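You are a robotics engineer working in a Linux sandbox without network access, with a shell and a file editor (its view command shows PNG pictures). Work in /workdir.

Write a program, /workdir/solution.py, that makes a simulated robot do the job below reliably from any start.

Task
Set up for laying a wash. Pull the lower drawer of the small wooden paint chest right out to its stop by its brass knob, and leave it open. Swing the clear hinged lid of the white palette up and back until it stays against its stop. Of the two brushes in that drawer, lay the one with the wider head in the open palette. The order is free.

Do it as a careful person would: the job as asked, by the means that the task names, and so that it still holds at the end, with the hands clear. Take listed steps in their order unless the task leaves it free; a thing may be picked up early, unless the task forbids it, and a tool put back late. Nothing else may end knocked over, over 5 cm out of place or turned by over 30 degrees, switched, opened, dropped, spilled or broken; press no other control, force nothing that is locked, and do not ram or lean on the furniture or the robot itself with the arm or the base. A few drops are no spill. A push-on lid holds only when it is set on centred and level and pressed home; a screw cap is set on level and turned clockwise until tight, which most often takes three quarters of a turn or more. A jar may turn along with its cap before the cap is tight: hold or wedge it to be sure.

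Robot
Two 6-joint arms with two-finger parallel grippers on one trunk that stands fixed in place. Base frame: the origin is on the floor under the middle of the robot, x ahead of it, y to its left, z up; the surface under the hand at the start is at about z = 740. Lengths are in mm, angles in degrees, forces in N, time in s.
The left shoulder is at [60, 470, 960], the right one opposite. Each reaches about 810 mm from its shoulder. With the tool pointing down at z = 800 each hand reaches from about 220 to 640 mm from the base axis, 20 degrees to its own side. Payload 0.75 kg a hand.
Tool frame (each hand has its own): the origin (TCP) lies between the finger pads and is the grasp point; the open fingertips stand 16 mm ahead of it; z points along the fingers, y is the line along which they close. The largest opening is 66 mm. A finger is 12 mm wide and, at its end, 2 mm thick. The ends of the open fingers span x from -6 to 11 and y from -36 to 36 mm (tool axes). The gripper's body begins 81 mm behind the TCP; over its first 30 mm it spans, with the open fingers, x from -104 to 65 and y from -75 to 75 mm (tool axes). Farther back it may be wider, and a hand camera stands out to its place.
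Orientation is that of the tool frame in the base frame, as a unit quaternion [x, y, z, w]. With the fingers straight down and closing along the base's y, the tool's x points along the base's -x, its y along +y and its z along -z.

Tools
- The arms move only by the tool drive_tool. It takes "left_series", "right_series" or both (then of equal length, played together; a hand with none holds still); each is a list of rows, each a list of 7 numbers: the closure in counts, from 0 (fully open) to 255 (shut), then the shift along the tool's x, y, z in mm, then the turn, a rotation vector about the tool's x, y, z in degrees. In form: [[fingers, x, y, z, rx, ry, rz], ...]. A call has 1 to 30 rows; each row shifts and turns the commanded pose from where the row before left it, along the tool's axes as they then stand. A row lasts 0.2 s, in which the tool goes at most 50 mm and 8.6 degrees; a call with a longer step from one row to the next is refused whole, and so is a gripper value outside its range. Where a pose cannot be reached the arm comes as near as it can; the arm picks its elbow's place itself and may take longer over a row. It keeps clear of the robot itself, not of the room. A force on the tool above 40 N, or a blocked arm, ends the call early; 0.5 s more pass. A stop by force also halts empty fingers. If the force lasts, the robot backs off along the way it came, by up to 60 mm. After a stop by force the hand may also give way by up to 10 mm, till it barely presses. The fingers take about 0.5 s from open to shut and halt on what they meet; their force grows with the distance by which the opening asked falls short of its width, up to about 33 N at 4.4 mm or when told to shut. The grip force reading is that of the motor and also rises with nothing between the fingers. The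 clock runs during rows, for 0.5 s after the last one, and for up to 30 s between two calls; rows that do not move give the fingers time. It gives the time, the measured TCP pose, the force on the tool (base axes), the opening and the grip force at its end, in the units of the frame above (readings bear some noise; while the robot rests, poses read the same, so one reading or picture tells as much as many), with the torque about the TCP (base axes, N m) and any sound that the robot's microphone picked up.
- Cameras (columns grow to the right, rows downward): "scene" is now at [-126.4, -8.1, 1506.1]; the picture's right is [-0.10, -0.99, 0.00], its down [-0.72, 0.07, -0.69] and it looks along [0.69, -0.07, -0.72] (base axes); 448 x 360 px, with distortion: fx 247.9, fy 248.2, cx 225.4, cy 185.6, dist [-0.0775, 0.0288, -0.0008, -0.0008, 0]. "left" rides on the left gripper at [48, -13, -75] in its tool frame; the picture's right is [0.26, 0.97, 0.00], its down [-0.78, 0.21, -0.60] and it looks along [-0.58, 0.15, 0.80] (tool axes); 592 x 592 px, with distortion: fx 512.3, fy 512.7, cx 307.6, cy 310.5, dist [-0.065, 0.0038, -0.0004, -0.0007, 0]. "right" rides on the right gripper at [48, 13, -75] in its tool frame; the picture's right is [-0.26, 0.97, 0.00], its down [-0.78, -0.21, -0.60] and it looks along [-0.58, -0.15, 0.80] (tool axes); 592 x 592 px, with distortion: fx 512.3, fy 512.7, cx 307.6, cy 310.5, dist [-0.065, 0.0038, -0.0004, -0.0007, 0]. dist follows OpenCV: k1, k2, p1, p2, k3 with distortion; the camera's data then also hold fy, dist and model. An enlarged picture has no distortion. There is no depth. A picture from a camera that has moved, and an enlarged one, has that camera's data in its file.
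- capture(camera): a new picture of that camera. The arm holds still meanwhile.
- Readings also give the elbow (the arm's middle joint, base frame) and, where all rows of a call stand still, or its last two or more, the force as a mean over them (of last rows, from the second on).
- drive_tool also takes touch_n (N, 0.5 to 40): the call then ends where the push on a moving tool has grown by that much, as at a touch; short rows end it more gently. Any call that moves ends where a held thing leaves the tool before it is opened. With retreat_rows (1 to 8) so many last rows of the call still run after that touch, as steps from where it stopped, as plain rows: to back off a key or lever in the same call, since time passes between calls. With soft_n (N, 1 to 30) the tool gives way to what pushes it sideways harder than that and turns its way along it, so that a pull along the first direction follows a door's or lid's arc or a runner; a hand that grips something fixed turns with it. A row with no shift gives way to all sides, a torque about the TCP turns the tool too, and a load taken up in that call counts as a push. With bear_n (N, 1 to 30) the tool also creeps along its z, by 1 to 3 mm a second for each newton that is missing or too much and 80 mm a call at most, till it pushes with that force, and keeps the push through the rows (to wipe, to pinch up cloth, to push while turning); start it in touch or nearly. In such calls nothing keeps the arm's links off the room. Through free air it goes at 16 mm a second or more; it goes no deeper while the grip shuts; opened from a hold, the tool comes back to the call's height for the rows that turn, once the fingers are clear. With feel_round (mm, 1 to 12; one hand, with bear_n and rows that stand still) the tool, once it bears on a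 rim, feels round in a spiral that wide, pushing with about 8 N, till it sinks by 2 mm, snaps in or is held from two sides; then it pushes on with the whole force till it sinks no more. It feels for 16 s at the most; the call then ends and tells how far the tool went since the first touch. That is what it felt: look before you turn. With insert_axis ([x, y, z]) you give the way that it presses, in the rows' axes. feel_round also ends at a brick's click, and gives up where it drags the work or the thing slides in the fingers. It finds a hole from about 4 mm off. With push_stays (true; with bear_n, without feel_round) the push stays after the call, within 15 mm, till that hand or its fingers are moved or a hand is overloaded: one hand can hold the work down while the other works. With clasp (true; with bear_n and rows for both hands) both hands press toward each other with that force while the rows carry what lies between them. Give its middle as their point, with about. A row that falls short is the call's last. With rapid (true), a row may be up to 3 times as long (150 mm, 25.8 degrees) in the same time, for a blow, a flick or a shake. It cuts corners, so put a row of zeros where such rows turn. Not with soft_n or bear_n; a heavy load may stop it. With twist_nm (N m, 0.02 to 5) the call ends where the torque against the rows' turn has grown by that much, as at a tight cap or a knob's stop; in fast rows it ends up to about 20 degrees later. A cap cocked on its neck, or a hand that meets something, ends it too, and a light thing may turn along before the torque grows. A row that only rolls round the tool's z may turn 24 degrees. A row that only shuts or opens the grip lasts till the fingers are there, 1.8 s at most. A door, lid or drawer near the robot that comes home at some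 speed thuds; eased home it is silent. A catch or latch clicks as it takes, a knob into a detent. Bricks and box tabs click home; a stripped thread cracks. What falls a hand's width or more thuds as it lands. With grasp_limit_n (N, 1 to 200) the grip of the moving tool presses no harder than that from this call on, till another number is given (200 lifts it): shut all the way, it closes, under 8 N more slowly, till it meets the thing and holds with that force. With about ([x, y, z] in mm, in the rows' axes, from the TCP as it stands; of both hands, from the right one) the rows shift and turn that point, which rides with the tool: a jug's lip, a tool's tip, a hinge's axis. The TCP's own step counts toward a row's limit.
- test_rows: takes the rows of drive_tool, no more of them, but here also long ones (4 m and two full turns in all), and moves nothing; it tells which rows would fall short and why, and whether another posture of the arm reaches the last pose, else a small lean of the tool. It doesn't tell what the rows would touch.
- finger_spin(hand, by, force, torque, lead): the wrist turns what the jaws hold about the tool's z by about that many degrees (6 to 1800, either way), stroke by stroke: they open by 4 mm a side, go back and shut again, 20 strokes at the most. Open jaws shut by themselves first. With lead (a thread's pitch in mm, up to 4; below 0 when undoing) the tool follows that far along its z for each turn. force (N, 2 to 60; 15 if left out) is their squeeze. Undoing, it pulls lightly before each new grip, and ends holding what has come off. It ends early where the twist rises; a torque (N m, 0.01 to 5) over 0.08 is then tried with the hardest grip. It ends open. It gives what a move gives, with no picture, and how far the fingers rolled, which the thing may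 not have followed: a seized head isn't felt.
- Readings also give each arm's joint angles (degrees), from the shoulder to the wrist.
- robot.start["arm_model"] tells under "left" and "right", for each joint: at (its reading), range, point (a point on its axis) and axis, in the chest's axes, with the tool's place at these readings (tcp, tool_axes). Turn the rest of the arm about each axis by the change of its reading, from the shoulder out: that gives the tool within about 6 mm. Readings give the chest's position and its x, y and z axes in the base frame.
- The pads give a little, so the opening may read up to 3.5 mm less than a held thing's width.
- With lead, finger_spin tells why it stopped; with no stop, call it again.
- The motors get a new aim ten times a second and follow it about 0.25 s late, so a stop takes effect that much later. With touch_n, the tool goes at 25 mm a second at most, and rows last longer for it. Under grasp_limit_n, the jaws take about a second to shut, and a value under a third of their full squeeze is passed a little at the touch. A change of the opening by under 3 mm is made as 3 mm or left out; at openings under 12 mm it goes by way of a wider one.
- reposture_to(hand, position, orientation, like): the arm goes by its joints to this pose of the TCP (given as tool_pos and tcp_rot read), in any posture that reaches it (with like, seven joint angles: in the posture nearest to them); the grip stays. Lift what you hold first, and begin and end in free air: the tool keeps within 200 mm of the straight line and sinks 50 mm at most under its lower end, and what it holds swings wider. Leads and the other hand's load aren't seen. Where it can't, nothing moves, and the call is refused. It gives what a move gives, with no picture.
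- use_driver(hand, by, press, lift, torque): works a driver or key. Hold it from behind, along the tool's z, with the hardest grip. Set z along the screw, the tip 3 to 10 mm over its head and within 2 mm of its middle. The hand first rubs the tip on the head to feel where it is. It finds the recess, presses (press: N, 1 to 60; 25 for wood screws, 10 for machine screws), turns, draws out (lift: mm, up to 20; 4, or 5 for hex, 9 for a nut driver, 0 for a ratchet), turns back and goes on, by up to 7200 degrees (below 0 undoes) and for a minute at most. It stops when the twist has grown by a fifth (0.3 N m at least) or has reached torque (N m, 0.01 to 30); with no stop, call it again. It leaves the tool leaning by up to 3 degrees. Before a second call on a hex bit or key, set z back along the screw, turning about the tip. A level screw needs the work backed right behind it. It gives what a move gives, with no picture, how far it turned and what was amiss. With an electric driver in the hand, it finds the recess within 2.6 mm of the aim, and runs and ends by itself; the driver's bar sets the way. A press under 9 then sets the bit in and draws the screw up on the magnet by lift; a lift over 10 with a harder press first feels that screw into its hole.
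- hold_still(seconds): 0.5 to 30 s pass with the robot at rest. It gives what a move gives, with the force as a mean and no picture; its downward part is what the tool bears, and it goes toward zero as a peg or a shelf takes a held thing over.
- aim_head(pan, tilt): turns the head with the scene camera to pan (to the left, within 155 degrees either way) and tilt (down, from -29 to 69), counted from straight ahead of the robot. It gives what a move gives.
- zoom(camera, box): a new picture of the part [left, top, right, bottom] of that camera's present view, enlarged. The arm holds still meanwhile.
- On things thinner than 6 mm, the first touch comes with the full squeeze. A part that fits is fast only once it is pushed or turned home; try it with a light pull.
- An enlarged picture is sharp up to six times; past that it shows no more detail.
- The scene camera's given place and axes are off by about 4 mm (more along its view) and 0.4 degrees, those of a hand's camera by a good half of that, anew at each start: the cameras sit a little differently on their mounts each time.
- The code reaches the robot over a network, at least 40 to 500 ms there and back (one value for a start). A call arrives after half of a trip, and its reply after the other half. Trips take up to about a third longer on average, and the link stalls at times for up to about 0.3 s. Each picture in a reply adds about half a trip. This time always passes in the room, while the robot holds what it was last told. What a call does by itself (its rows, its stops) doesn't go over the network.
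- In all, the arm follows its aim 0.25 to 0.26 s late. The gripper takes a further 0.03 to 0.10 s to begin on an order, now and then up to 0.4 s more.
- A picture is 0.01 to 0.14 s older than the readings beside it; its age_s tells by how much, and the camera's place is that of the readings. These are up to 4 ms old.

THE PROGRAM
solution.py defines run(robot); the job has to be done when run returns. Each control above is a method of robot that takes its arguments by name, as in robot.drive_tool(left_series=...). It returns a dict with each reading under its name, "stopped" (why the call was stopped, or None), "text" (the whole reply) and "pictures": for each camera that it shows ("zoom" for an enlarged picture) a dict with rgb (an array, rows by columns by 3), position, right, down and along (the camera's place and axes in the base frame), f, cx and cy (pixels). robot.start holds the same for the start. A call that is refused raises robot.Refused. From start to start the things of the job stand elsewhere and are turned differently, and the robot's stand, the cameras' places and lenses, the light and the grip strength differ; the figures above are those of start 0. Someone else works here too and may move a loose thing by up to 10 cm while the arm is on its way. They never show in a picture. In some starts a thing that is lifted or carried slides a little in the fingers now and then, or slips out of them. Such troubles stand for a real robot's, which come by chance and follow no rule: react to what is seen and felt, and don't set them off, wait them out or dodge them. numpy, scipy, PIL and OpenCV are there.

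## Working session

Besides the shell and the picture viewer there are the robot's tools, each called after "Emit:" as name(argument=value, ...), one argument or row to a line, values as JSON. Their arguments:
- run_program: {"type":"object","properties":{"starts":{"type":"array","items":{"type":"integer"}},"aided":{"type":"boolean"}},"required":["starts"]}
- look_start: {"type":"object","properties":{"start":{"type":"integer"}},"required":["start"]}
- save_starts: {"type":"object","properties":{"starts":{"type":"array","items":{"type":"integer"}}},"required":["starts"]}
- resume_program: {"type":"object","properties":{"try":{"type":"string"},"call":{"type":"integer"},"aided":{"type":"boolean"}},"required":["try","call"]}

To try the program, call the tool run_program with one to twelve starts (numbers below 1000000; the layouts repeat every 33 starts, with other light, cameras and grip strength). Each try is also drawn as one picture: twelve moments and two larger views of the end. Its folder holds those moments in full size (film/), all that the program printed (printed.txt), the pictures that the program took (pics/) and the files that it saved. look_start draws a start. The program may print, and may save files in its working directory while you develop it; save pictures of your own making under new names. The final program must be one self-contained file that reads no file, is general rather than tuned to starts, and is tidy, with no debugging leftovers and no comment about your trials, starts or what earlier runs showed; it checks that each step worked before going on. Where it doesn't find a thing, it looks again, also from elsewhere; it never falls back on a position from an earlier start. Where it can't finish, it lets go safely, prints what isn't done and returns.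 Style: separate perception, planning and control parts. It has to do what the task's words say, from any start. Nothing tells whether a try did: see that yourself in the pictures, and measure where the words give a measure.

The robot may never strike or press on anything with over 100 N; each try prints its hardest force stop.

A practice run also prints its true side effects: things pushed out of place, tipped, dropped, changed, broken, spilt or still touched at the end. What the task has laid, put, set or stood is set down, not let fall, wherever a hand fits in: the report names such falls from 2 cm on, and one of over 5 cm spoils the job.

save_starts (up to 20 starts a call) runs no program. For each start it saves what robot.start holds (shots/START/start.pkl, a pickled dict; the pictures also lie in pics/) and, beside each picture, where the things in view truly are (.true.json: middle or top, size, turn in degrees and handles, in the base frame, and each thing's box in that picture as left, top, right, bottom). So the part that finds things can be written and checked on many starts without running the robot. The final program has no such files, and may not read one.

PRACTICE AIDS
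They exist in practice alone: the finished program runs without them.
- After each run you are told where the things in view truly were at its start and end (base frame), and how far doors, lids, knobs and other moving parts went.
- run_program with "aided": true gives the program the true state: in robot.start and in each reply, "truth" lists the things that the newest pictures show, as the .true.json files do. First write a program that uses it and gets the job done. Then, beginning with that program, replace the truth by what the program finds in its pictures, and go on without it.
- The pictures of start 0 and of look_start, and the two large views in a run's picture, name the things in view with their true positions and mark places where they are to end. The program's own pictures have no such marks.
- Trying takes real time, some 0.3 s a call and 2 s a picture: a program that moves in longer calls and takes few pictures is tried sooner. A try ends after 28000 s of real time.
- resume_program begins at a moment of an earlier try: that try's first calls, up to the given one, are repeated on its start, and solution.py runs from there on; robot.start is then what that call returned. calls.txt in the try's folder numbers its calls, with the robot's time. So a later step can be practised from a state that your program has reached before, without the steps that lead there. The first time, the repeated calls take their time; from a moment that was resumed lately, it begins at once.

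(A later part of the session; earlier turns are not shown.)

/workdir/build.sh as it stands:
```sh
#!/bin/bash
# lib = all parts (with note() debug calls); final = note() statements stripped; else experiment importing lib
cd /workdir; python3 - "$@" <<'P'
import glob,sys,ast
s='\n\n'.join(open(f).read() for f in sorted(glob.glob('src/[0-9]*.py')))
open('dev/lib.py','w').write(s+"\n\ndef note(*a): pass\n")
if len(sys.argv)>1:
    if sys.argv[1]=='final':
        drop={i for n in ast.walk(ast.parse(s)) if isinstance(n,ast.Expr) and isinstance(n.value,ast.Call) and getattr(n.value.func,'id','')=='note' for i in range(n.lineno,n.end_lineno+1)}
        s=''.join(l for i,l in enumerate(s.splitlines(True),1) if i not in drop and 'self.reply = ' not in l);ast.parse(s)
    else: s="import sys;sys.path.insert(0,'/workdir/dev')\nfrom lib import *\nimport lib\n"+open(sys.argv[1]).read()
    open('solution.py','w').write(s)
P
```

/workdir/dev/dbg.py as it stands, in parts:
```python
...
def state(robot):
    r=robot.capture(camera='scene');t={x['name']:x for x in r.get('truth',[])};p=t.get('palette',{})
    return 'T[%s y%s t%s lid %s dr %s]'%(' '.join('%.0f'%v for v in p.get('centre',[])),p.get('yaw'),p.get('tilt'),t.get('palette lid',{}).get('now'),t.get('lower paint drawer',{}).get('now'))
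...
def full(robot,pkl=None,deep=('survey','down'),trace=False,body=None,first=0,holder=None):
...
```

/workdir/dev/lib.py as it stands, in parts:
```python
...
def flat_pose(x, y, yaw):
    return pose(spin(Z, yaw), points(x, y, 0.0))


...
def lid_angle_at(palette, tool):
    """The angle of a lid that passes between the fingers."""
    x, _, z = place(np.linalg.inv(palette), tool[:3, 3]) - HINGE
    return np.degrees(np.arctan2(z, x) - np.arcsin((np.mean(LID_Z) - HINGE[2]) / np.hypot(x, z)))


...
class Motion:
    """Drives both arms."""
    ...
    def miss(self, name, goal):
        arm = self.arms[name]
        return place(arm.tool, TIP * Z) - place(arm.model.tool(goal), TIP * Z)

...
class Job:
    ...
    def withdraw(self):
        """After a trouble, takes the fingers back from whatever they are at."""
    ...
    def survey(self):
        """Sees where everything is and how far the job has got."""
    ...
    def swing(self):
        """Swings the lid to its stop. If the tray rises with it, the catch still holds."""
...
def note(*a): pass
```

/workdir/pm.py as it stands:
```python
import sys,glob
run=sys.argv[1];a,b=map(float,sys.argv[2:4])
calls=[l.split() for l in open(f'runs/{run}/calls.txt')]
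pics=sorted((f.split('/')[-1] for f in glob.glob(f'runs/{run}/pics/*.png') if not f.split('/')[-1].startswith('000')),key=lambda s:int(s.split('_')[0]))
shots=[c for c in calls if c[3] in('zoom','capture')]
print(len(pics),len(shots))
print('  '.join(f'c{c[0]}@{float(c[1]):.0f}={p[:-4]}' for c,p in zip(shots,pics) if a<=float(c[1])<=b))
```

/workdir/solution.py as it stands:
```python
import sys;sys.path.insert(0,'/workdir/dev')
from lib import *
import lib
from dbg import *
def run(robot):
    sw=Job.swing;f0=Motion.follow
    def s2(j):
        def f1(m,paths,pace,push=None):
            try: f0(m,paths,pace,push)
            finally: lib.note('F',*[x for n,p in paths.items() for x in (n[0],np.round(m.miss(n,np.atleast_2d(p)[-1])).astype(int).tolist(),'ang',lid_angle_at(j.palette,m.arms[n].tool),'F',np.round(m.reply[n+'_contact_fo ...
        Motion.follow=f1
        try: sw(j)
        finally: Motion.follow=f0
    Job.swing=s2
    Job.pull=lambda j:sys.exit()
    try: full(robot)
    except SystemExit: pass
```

```bash
cd /workdir; cat runs/098_start275/notes.txt | cut -c1-200
```

```text
share 0.95 <524 206 y-85.1> <518 203 y-86.7> 
share 0.94 <518 203 y-86.6> <518 203 y-86.7> 
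travel 0.23 0.06 
survey <518 203 y-86.7> <737 -251 y4.7> 0 0.00 #15 T[508 201 756 y-87.0 t0 lid -0.0 dr 0.0]
confirm 0.94 0.08 0.09 
confirm level -0.01 
cal 0.96 
share 0.94 <518 203 y-86.6> <518 202 y-86.6> 
travel 0.23 0.06 
survey <518 202 y-86.6> <737 -251 y4.7> 0 0.00 #48 T[508 201 756 y-87.0 t0 lid -0.0 dr 0.0]
confirm 0.94 0.06 0.09 
confirm level 0.00 
cal 0.96 
share 0.94 <518 203 y-86.6> <518 202 y-86.6> 
travel 0.23 0.06 
survey <518 202 y-86.6> <737 -251 y4.7> 0 0.00 #83 T[508 201 756 y-87.0 t0 lid -0.0 dr 0.0]
shove <518 202 y-74.6> [r17 l15] 
confirm 0.74 0.11 0.12 
confirm level 0.00 
miss 2.9 13.2 1.2 
miss 5.3 14.2 1.2 
miss 3.0 14.0 1.2 
miss 0.66 13.2 1.2 
confirm 0.60 109.3 110.2 
TROUBLE the palette does not lie as it did <work_on_lid unlatch shove clasp approach confirm_palette> #94 
miss 53.4 20 
share 0.95 <595 233 y-82.0> <595 234 y-82.1> 
travel 0.23 0.05 
survey <595 234 y-82.1> <737 -251 y4.7> 0 0.00 #109 T[584 231 756 y-82.0 t0 lid -0.0 dr 0.0]
TROUBLE the hands cannot get at the palette's corners <work_on_lid unlatch plan_pry_place> #110 
```

```bash
cd /workdir && head -c 2500 dev/e_mu.py; echo ------; head -c 2500 dev/e_pad.py; echo -----; cat dev/t_mv.py; echo ----; cat dev/t_nu2.py; echo ----; cat dev/e_nudge.py; echo ---; cat dev/t_job.py
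```

```text
from dbg import *
def run(robot):
    j=restore(robot,'runs/027_start17/state.pkl');m=j.motion
    R=j.palette[:3,:3];out=R[:,0];bend={n:np.sign(x.joints[4]) for n,x in j.arms.items()};print(bend)
    qa=lambda x,z:j.models['right'].solve(j.palette@against_wall(tool_rot(195,35),finger_points(50)[0],points(107+x,-45,z)),bend['right'])
    qb=lambda x,z:j.models['left'].solve(j.palette@against_wall(tool_rot(0,35),finger_points(0)[1],points(-107-x,-45,z)),bend['left'])
    m.arrive({'right':qa(35,775),'left':qb(35,775)})
    for N in (5,10,15,20,25):
        m.arrive({'right':qa(12,755),'left':qb(12,757)})
        for n in (2,N): m.follow({'right':qa(0,755),'left':qb(0,757)},5,{'right':-out*n,'left':out*n})
        f0=m.reply['right_contact_force']@R
        m.follow({'right':qa(0,763)},3,{'right':-out*N+Z*3})
        print(N,m.miss('right',qa(0,763))@R,f0,m.reply['right_contact_force']@R,pal(robot,'right'))
        m.follow({'right':qa(0,755),'left':qb(0,757)},5,{'right':0*Z,'left':0*Z})
------
from dbg import *
def run(robot):
    j=restore(robot,'runs/027_start17/state.pkl');m=j.motion
    R=j.palette[:3,:3];out=R[:,0];Y0=-62;A=j.arms['right'];B=j.arms['left']
    roll=max((90,-90),key=lambda r:(R@tool_rot(180,10,r))[:,0]@A.tool[:3,0])
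    def qa(x,z,dip):
        rot=tool_rot(180,dip,roll);s=-np.sign(rot[2,1])
        return A.model.solve(j.palette@pose(rot,points(107+x,Y0,z)-rot@[0,33*s,16]),-1)
    qb=lambda x:B.model.solve(j.palette@against_wall(tool_rot(0,32),finger_points(0)[1],points(-107-x,Y0,757)),np.sign(B.joints[4]))
    def go(a,N,up=0,pic=True):
        m.follow({'right':qa(*a),'left':qb(0)},4,{'right':-out*N+Z*up,'left':out*N})
        if pic:
            print(N,a,m.miss('right',qa(*a))@R,m.miss('left',qb(0))@R,pal(robot,'right'))
            robot.zoom(camera='right',box=[390,85,590,285])
    for d,N in ((56,10),(56,4),(48,10),(42,10)):
        m.arrive({'right':qa(14,751,d),'left':qb(8)})
        go((0,751,d),3,0,False);go((0,751,d),N);go((0,765,d),N,3);go((0,775,d),N,3);go((0,751,d),N,0,False);go((0,751,d),0,0,False)
-----
from t_job import *
import t_job
J1=lib.Job
class JM(J1):
    def approach(s,moves):
        if not W.moved:
            W.moved=True;r=W.rng;c=W.c
            while True:
                a=r.uniform(0,6.283);d=r.uniform(50,100);q=shift([d*np.cos(a),d*np.sin(a),0])@W.p
                if place(np.linalg.inv(c@TABLE_EDGE),q[:3,3])[0]>50 and separation(palette_boxes(q,0)[-2:],[*chest_boxes(c),*drawer_boxes(c,0)])>5: break
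            W.log.append('MOVED%s->%.0f,%.0f,%.0f'%(rel(q,W.p),*q[:2,3],yaw_of(q)));W.p=q
            raise Trouble('moved')
        J1.approach(s,moves)
    def nudge(s,m):
        W.log.append('nudge');J1.nudge(s,m);t=s.models[m.name].tool(m.joints);W.p=jit(shift((t[-3]-t[2])[:3,3]*[.9,.9,0])@W.p,2,1)
    def put_back(s):
        W.log.append('tow');places,bonus=open_places(s.palette,s.home,s.home,s.chest)
        g=places[(bonus-0.1*mismatch(places,s.palette)).argmax()];J1.put_back(s);W.p=jit(g,2,.6)
lib.Job=JM;lib.MOST_TROUBLES=3
fj=FMotion.jaws
def jaws(s,n,o):
    a=s.arms[n];a.opening=o;f=sys._getframe(1).f_code.co_name
    a.width=min(o,66) if o else {'drag':TAB_WIDTH,'take_knob':KNOB_SIZE,'put_back':4.}.get(f,9.)
    return a.width
FMotion.jaws=jaws
def two(a):
    W.moved=False
    import re;return re.sub(r'TROUBLE\[moved[^]]*\] ','',one(a))
if __name__=='__main__':
    from multiprocessing import Pool
    K=int(os.environ.get("K",2));K0=int(os.environ.get("K0",0))
    for r in Pool(2).imap(two,[(s,k) for k in range(K0,K0+K) for s in [int(a) for a in sys.argv[1:]] or [i for i in range(33) if i not in(6,8)]]): print(r,flush=True)
----
from t_dist import *
def nudge(models, palette, home, boxes):
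    moves = []
    for corner in grid((1, -1), (1, -1)).T:
        inward = palette[:3, :3] @ -unit(points(*(corner * LID_HALF), 0))
        gain = inward @ (home - palette)[:3, 3]
        g=shift(gain * inward) @ palette
        moves += [(plan_fork(model, corner, blend(palette, g, 4), boxes),g) for model in models.values() if gain > 15]
    return max(moves, key=lambda m:m[0].score)
def one(a):
    s,k=a;ms,p,q,c,B=moved(s,k)
    v=shortfall(plan_shove(ms,q,q,B))
    if v>-np.inf: return None
    o='%2d/%d %4.0f %4.0f %4.0f pry %s'%(s,k,*q[:2,3],yaw_of(q),sc(plan_pry(ms,q,B,20)))
    for i in range(2):
        try: m,q=nudge(ms,q,p,B)
        except ValueError: break
        o+=' | nudge '+sc([m])
        if m.score==-np.inf: break
        mv=plan_shove(ms,q,q,B);o+=' '+rel(q,p)+sc(mv)
        if total(mv)>-np.inf: o+=' OK';break
    return o
if __name__=='__main__':
    from multiprocessing import Pool
    R=Pool(2).map(one,[(s,k) for s in range(33) if s not in(6,8) for k in range(40)])
    print(len(R),sum(r is not None for r in R));print('\n'.join(r for r in R if r))
----
from dbg import *
def body(j,note):
    j.survey()
    while j.next_step()==j.calibrate:
        try: j.calibrate()
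        except Trouble as x: note('TROUBLE',x);j.survey()
    r=np.random.default_rng(int(j.palette[0,3]))
    for k in range(4):
        try:
            if k%2==0:
                for _ in range(30):
                    c=r.choice([1,-1],2);h=j.palette@shift(55*unit(points(*(c*LID_HALF),0)))
                    if supported(h,j.home,j.chest) and separation(palette_boxes(h,0)[-2:],j.furniture())>10 and plan_nudges(j.models,j.palette,h,j.furniture()): break
            else: h=j.home
            n=plan_nudges(j.models,j.palette,h,j.furniture());note('from',j.palette,'to',h,n)
            if n: j.nudge(max(n,key=score_of))
        except Trouble as x: note('TROUBLE',x);j.withdraw()
        j.survey()
def run(robot): full(robot,body=body)
---
# offline run of the whole Job with ideal motion and perception: finds planning failures
from lib import *
import lib,sys,os,time,traceback,pickle
from t_all import scene,rel
START={'left':np.array([0.1,-3.8,89,-0.1,95.5,0.2]),'right':np.array([28.2,0.5,83,0,97.1,28.1])}
class FArm:
    def __init__(s,n):
        s.name=n;s.nominal=s.model=ArmModel(n);s.joints=START[n];s.width=s.opening=66.
    tool=property(lambda s:s.model.tool(s.joints))
class FMotion:
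    def __init__(s,robot): s.arms={n:FArm(n) for n in SIDES}
    def follow(s,paths,*a,**k):
        for n,p in paths.items(): s.arms[n].joints=np.atleast_2d(p)[-1]+W.rng.normal(size=6)*.1
    arrive=follow
    def rest(s,n): pass
    def miss(s,n,g): return np.zeros(3)
    def jaws(s,n,o):
        a=s.arms[n];a.opening=o;f=sys._getframe(1).f_code.co_name
        a.width=min(o,66) if o else {'drag':TAB_WIDTH,'take_knob':KNOB_SIZE,'put_back':TRAY_WALL}.get(f,9.)
        return a.width
class FEyes:
    def __init__(s,r): s.wide=s;s.position=np.array([-131.,7,1499])
    def __getattr__(s,k): return lambda *a,**k:None
class W: pass
lib.Motion,lib.Eyes=FMotion,FEyes
lib.is_tipped=lambda *a:W.job.used<W.need
lib.find_knob=lambda v,e:e+W.rng.normal(size=3)*2
lib.sight_handle=lambda *a:W.rng.normal()*2
lib.sight_grip=lambda *a:None
lib.measure_travel=lambda *a:W.job.travel
lib.is_unveiled=lambda *a:W.job.lid_angle==LID_STOP
lib.fit_arm=lambda n,*a:(W.ms[n],1)
lib.paint_features=lib.vividness=lambda *a:1
jit=lambda p,d,y:shift([*W.rng.normal(size=2)*d,0])@p@flat_pose(0,0,W.rng.normal()*y)
J0=Job
class J(J0):
    def __init__(s,r): J0.__init__(s,r);W.job=s
    def find_palette(s): return W.p
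    def find_chest(s): return W.c
    def follow_chest(s):
        if s.travel>150 and sys._getframe(1).f_code.co_name=='draw_to_stop': W.c=W.c@shift(-2*X)
        s.chest=W.c
    def confirm_palette(s,w=5): return np.zeros(3) if w<30 else W.rng.normal(size=3)*[4,4,0]
    def find_brush(s): return W.b if W.b is not None else W.c@W.b0
    def shove(s,g): W.log.append('shove'+(rel(g,s.home).replace(' ','_') if os.environ.get('V') else ''));J0.shove(s,g);W.p=jit(g,2,.6)
    def pry(s):
        W.log.append('pry');s.used=s.pry_force;J0.pry(s);W.p=jit(W.p,4,1.5)
    def swing(s): W.log.append('swing');J0.swing(s);W.p=jit(W.p,2,1)
    def pull(s): W.log.append('pull');J0.pull(s)
    def put_back(s):
        W.log.append('tow');pt=lib.plan_tow;G=[]
        lib.plan_tow=lambda m,a,g,b:(G.append(g),pt(m,a,g,b))[1]
        try: J0.put_back(s)
        finally: lib.plan_tow=pt
        n=jit(G[0],2,.6)
        if W.b is not None: W.b=n@np.linalg.inv(W.p)@W.b
        W.p=n
    def nudge(s,m):
        W.log.append('nudge');J0.nudge(s,m);t=s.models[m.name].tool(m.joints[[2,-3]]);W.p=jit(shift((t[1]-t[0])[:3,3])@W.p,3,2)
    def hand_over(s): W.log.append('over');J0.hand_over(s)
    def set_down(s,m): W.b=s.holder.model.tool(m.joints[3])@np.linalg.inv(s.grip);J0.set_down(s,m)
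lib.Job=J;lib.MOST_TROUBLES=2
def note(t,*a):
    if t=='TROUBLE':
        W.log.append('TROUBLE[%s <%s>]'%(a[0],' '.join(f.name for f in traceback.extract_tb(a[0].__traceback__)[2:] if 'lib' in f.filename)))
lib.note=note;lib.print=lambda *a:W.log.append(a[0]) if a[0]!='Trouble:' else 0
pt=lib.plan_transit
def pt2(*a):
    t=time.time()
    try:
        r=pt(*a)
        if len(r)>1 and os.environ.get('DUMP'): pickle.dump(a,open('/tmp/tr/%d_%d_%d.pkl'%(*W.key,time.time()*1000),'wb'))
        return r
    except Trouble: pickle.dump(a,open('/tmp/transit_%d_%d.pkl'%W.key,'wb'));raise
    finally: W.slow=max(W.slow,time.time()-t)
lib.plan_transit=pt2
class Rob: Refused=KeyError
def one(a):
    W.key=a;W.rng=r=np.random.default_rng(a[0]*100+a[1]);W.ms,W.p,W.c=scene(*a);home=W.p;W.log=[];W.b=None;W.slow=0
    W.need=r.choice([20,20,20,28,36])
    W.b0=pose(spin(Z,r.choice([90,-90])+r.uniform(-5,5)),[r.uniform(-82,-45),r.uniform(-45,45),DRAWER_FLOOR+HANDLE_RADIUS])
    if not os.environ.get('WIDE'): W.b0=pose(spin(Z,-90+r.uniform(-5,5)),[r.uniform(-70,-50),r.choice([29,r.uniform(-30,95)]),DRAWER_FLOOR+HANDLE_RADIUS])
    W.log.append('b%.0f,%.0f,%.0f'%(*W.b0[:2,3],yaw_of(W.b0)))
    t=time.time();lib.run(Rob)
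    return '%2d/%d %s %s %.0fs transit%.1f'%(*a,rel(W.p,home),' '.join(W.log),time.time()-t,W.slow)+(' DISPLACED' if apart(W.p,home)[0]>50 or apart(W.p,home)[1]>30 else '')
if __name__=='__main__':
    from multiprocessing import Pool
    K=int(os.environ.get("K",2));K0=int(os.environ.get("K0",0))
    for r in Pool(2).imap(one,[(s,k) for s in [int(a) for a in sys.argv[1:]] or [i for i in range(33) if i not in(6,8)] for k in range(K0,K0+K)]): print(r,flush=True)
```

```bash
cd /workdir && ls runs/098_start275/*.pkl; cat > dev/e_sw.py <<'E'
from dbg import *
def run(robot):
    f0=Motion.follow
    def body(j,note):
        j.palette=flat_pose(530,185,-78)
        j.survey();j.unlatched=True;j.shoves=1
        def f1(m,paths,pace,push=None):
            try: f0(m,paths,pace,push)
            finally: lib.note('F',*[x for n,p in paths.items() for x in (n[0],np.round(m.miss(n,np.atleast_2d(p)[-1])).astype(int).tolist(),'ang',lid_angle_at(j.palette,m.arms[n].tool),'q',np.round(m.arms[n].joints).astype(int).tolist(),'F',np.round(m.reply[n+'_contact_force']).astype(int).tolist())],[f.name+str(f.lineno) for f in traceback.extract_stack() if f.filename.endswith('lib.py') and f.name not in('run','arrive')][-1:],state(robot))
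        Motion.follow=f1
        try: j.swing()
        except Trouble as x: note('TROUBLE',x);j.withdraw()
        j.survey()
    full(robot,pkl='098_start275/job83.pkl',body=body)
E
./build.sh dev/e_sw.py; python3 pm.py 097_start275 225 460; grep -n "def swing" -A30 dev/lib.py | head -32
```

```text
runs/098_start275/job110.pkl
runs/098_start275/job16.pkl
runs/098_start275/job49.pkl
runs/098_start275/job84.pkl
480 480
c75@232=099_zoom  c76@234=100_zoom  c77@235=102_zoom  c78@235=103_scene  c79@236=104_zoom  c80@237=105_zoom  c81@238=106_zoom  c86@262=112_zoom  c91@274=118_zoom  c107@331=137_zoom  c108@331=138_zoom  c109@332=139_scene  c110@333=140_zoom  c111@334=141_zoom  c112@334=142_zoom  c118@358=149_zoom  c123@371=155_zoom  c135@412=168_zoom  c145@448=180_zoom  c146@449=181_zoom  c147@449=182_scene  c148@450=183_zoom  c149@451=184_zoom  c150@452=185_zoom  c151@456=186_zoom
1752:    def swing(self):
1753-        """Swings the lid to its stop. If the tray rises with it, the catch still holds."""
1754-        moves = plan_swing(self.models, self.palette, self.furniture())
1755-        note("swing", moves)
1756-        if total(moves) == -np.inf:
1757-            raise Trouble("no arm can follow the lid")
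1758-        lift, last = moves[:1], moves[-1:]
1759-        self.veiled = self.paint_colours()
1760-        self.approach(lift)
1761-        self.unlatched = False
1762-        self.motion.arrive(at(lift, 2), 6)
1763-        for stage in (3, 4):
1764-            self.motion.follow(at(lift, stage), 6)
1765-            with self.else_lower_lid(lift, stage):
1766-                self.confirm_palette(16)
1767-        self.motion.follow(at(lift, slice(5, -1)), 10)
1768-        if len(moves) > 1:
1769-            self.lid_angle = lid_angle_at(self.palette, self.arms[lift[0].name].tool) - 5
1770-            with contextlib.suppress(Trouble):
1771-                last = [displaced(self.models[last[0].name], last[0], self.confirm_palette(40))]
1772-            with self.else_lower_lid(lift, -2):
1773-                self.begin(last[0], FULL_OPENING)
1774-                self.motion.arrive(at(last, 1))
1775-            self.motion.follow(at(last, slice(2, 6)), 8)
1776-            self.motion.arrive(at(lift, -1), 8, within=10)
1777-            self.motion.follow(at(last, slice(6, -1)), 10)
1778-        self.lid_angle = LID_STOP
1779-        self.motion.arrive(at(last, -1), 8, within=10)
1780-
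1781-    def open_up(self):
1782-        """Makes room for the lid and the drawer if need be, and opens the one that had better come first."""
```

Emit:
resume_program(
  try="097_start275",
  call=144,
  aided=true,
)

```text
start 275: the program crashed; ended at 448 s after 1 calls; force stops 0; side effects: lower drawer was not taken as far as it goes; picture: runs/099_start275/film.png
truly, at the start (base frame, mm): lower paint drawer middle [834.0, -241.0, 769.0], slid to 0.0 (shut 0.0, open 155.0); palette lid middle [508.0, 198.0, 784.0], turned to -0.0 degrees (shut 0.0, open 109.0); palette middle [508.0, 201.0, 756.0], turned -87.0 degrees
truly, at the end (base frame, mm): lower paint drawer middle [834.0, -241.0, 769.0], slid to 0.0 (shut 0.0, open 155.0); palette lid middle [508.0, 203.0, 789.0], turned to 2.6 degrees (shut 0.0, open 109.0); palette middle [508.0, 204.0, 756.0], turned -78.0 degrees
truly, parts that move: lower paint drawer slides from 0 (shut) to 155 (open) mm: 0 at the start, 0 to 0 on the way, 0 at the end; palette lid turns from 0 (shut) to 109 (open) degrees: -0 at the start, -0 to 4.9 on the way, 2.6 at the end; upper paint drawer slides from 0 (shut) to 155 (open) mm: 0 at the start, 0 to 0 on the way, 0 at the end
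Traceback (most recent call last):
  File "solution.py", line 17, in run
    full(robot,pkl='098_start275/job83.pkl',body=body)
    ~~~~^^^^^^^^^^^^^^^^^^^^^^^^^^^^^^^^^^^^^^^^^^^^^^
  File "/workdir/dev/dbg.py", line 66, in full
    if body: body(Job(R()),note)
                  ~~~^^^^^
  File "/workdir/dev/dbg.py", line 43, in i2
    d,ms=pickle.load(open('/workdir/runs/'+pkl,'rb'));vars(self).update(d)
                     ~~~~^^^^^^^^^^^^^^^^^^^^^^^^^^^
FileNotFoundError: [Errno 2] No such file or directory: '/workdir/runs/098_start275/job83.pkl'
```

```bash
cd /workdir && sed -i 's/job83/job84/;s/flat_pose(530,185,-78)/flat_pose(518,205,-78)/' dev/e_sw.py && ./build.sh dev/e_sw.py
```

```text
(no output)
```

Emit:
resume_program(
  try="097_start275",
  call=144,
  aided=true,
)

```text
start 275: the program crashed; ended at 570 s after 67 calls; force stops 5, the hardest at 40 N; side effects: palette lid is still touched; lower drawer was not taken as far as it goes; picture: runs/100_start275/film.png
truly, at the start (base frame, mm): lower paint drawer middle [834.0, -241.0, 769.0], slid to 0.0 (shut 0.0, open 155.0); palette lid middle [508.0, 198.0, 784.0], turned to -0.0 degrees (shut 0.0, open 109.0); palette middle [508.0, 201.0, 756.0], turned -87.0 degrees
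truly, at the end (base frame, mm): lower paint drawer middle [834.0, -241.0, 769.0], slid to 0.0 (shut 0.0, open 155.0); palette lid middle [490.0, 268.0, 872.0], turned to 66.6 degrees (shut 0.0, open 109.0); palette middle [524.0, 179.0, 756.0], turned -70.0 degrees
truly, parts that move: lower paint drawer slides from 0 (shut) to 155 (open) mm: 0 at the start, 0 to 0 on the way, 0 at the end; palette lid turns from 0 (shut) to 109 (open) degrees: -0 at the start, -0 to 66.6 on the way, 66.6 at the end; upper paint drawer slides from 0 (shut) to 155 (open) mm: 0 at the start, 0 to 0 on the way, 0 at the end
Traceback (most recent call last):
  File "solution.py", line 17, in run
    full(robot,pkl='098_start275/job84.pkl',body=body)
    ~~~~^^^^^^^^^^^^^^^^^^^^^^^^^^^^^^^^^^^^^^^^^^^^^^
  File "/workdir/dev/dbg.py", line 66, in full
    if body: body(Job(R()),note)
             ~~~~^^^^^^^^^^^^^^^
  File "solution.py", line 16, in body
    j.survey()
    ~~~~~~~~^^
  File "/workdir/dev/lib.py", line 1611, in survey
    self.park()
    ~~~~~~~~~^^
  File "/workdir/dev/lib.py", line 1496, in park
    self.go(arm, parked(arm.model))
    ~~~~~~~^^^^^^^^^^^^^^^^^^^^^^^^
  File "/workdir/dev/lib.py", line 1484, in go
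    self.motion.follow({arm.name: waypoint}, 28)
    ~~~~~~~~~~~~~~~~~~^^^^^^^^^^^^^^^^^^^^^^^^^^
  File "solution.py", line 11, in f1
    try: f0(m,paths,pace,push)
         ~~^^^^^^^^^^^^^^^^^^^
  File "/workdir/dev/lib.py", line 1372, in follow
    self._send(steps)
    ~~~~~~~~~~^^^^^^^
  File "/workdir/dev/lib.py", line 1352, in _send
    raise (Slip if "left the tool" in why else Overload if "force" in why else Trouble)(why)
lib.Overload: stopped in row 3 (right hand): the force on the tool passed its limit at 40 N (the readings are from after the stop); the commanded pose is now the measured one
```

```bash
cd /workdir; cut -c1-220 runs/100_start275/notes.txt
```

```text
share 0.91 <518 206 y-78.5> <518 206 y-78.5> 
travel 0.23 0.06 
survey <518 206 y-78.5> <737 -251 y4.7> 0 0.00 #6 T[508 204 756 y-78.0 t0 lid 2.6 dr 0.0]
swing [r11 l27] 
F r [-2 2 2] ang 18.3 q [38 49 79 89 60 -32] F [-6 -3 1] [go1484] T[508 204 756 y-78.0 t0 lid 2.6 dr 0.0] 
confirm 0.90 0.04 0.41 
confirm level 0.16 
F r [-1 1 0] ang 5.2 q [40 59 73 93 59 -37] F [0 2 1] [approach1661] T[508 204 756 y-78.0 t0 lid 2.6 dr 0.0] 
F r [1 -2 0] ang 5.0 q [40 59 73 93 59 -38] F [-1 0 0] [approach1661] T[508 204 756 y-78.0 t0 lid 2.6 dr 0.0] 
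F r [0 0 0] ang 5.0 q [40 59 73 93 59 -37] F [1 -1 0] [approach1661] T[508 204 756 y-78.0 t0 lid 2.6 dr 0.0] 
confirm 0.90 0.03 0.48 
confirm level 0.19 
F r [-1 0 -1] ang 7.5 q [43 60 68 92 57 -33] F [-11 -9 2] [swing1762] T[508 204 756 y-78.0 t0 lid 2.6 dr 0.0] 
F r [-1 1 0] ang 7.7 q [43 60 68 93 57 -33] F [-2 -2 1] [swing1762] T[508 204 756 y-78.0 t0 lid 2.6 dr 0.0] 
F r [2 -2 -6] ang 10.5 q [43 59 68 92 56 -31] F [8 7 -7] [swing1764] T[508 204 756 y-78.0 t0 lid 4.1 dr 0.0] 
confirm 0.86 0.19 0.50 
confirm level 0.20 
F r [0 2 4] ang 27.9 q [48 54 57 66 50 -1] F [12 13 -3] [swing1764] T[508 204 756 y-79.0 t0 lid 21.2 dr 0.0] 
confirm 0.81 0.31 0.27 
confirm level 0.17 
F r [-1 -2 1] ang 60.9 q [67 53 38 -13 32 80] F [-10 -25 -7] [swing1767] T[508 203 756 y-78.0 t0 lid 55.5 dr 0.0] 
confirm 0.64 3.5 3.8 
confirm level 0.12 
F l [2 0 0] ang 62.6 q [32 40 36 -4 107 41] F [16 -9 8] [go1484] T[509 201 756 y-78.0 t0 lid 56.5 dr 0.0] 
F l [-1 0 -4] ang 60.5 q [32 37 45 -4 101 42] F [12 -7 3] [swing1774] T[509 201 756 y-78.0 t0 lid 56.6 dr 0.0] 
F l [0 0 1] ang 61.2 q [32 37 44 -4 101 42] F [18 -12 7] [swing1774] T[509 201 756 y-78.0 t0 lid 56.7 dr 0.0] 
F l [-1 0 2] ang 61.3 q [32 37 44 -4 101 42] F [-16 10 -10] [swing1774] T[509 201 756 y-77.0 t0 lid 56.7 dr 0.0] 
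F l [0 0 0] ang 61.0 q [32 37 44 -4 101 42] F [-16 10 -9] [swing1774] T[509 201 756 y-77.0 t0 lid 56.7 dr 0.0] 
F l [1 0 -3] ang 69.2 q [25 24 75 1 79 35] F [3 -3 -1] [swing1775] T[509 201 756 y-77.0 t0 lid 64.3 dr 0.0] 
F r [29 48 -36] ang 60.7 q [67 53 38 -14 33 80] F [-10 -27 -6] [swing1776] T[509 201 756 y-77.0 t0 lid 64.4 dr 0.0] 
TROUBLE stopped in row 4 (right hand): the force on the tool passed its limit  <swing arrive f1 follow _send> #36 
F l [0 1 -2] ang 76.4 q [24 24 56 1 98 35] F [0 0 0] [withdraw1508] T[509 201 756 y-77.0 t0 lid 56.1 dr 0.0] 
F r [25 42 -70] ang 60.9 q [67 53 39 -13 33 80] F [-12 -32 -6] [withdraw1508] T[509 198 756 y-77.0 t0 lid 57.2 dr 0.0] 
F r [26 44 -69] ang 61.3 q [67 52 39 -14 32 80] F [0 0 0] [withdraw1508] T[509 195 756 y-76.0 t0 lid 58.9 dr 0.0] 
F r [25 43 -68] ang 61.5 q [67 52 40 -14 32 81] F [-10 -29 -6] [withdraw1508] T[510 190 756 y-74.0 t0 lid 60.9 dr 0.0] 
F l [1 0 0] ang 134.0 q [-36 -14 101 -1 92 -37] F [6 3 2] [go1484] T[510 190 756 y-74.0 t0 lid 61.4 dr 0.0] 
F r [98 845 -79] ang 61.2 q [66 51 40 -13 33 80] F [-13 -32 -5] [go1484] T[524 179 756 y-70.0 t0 lid 66.6 dr 0.0] 
```

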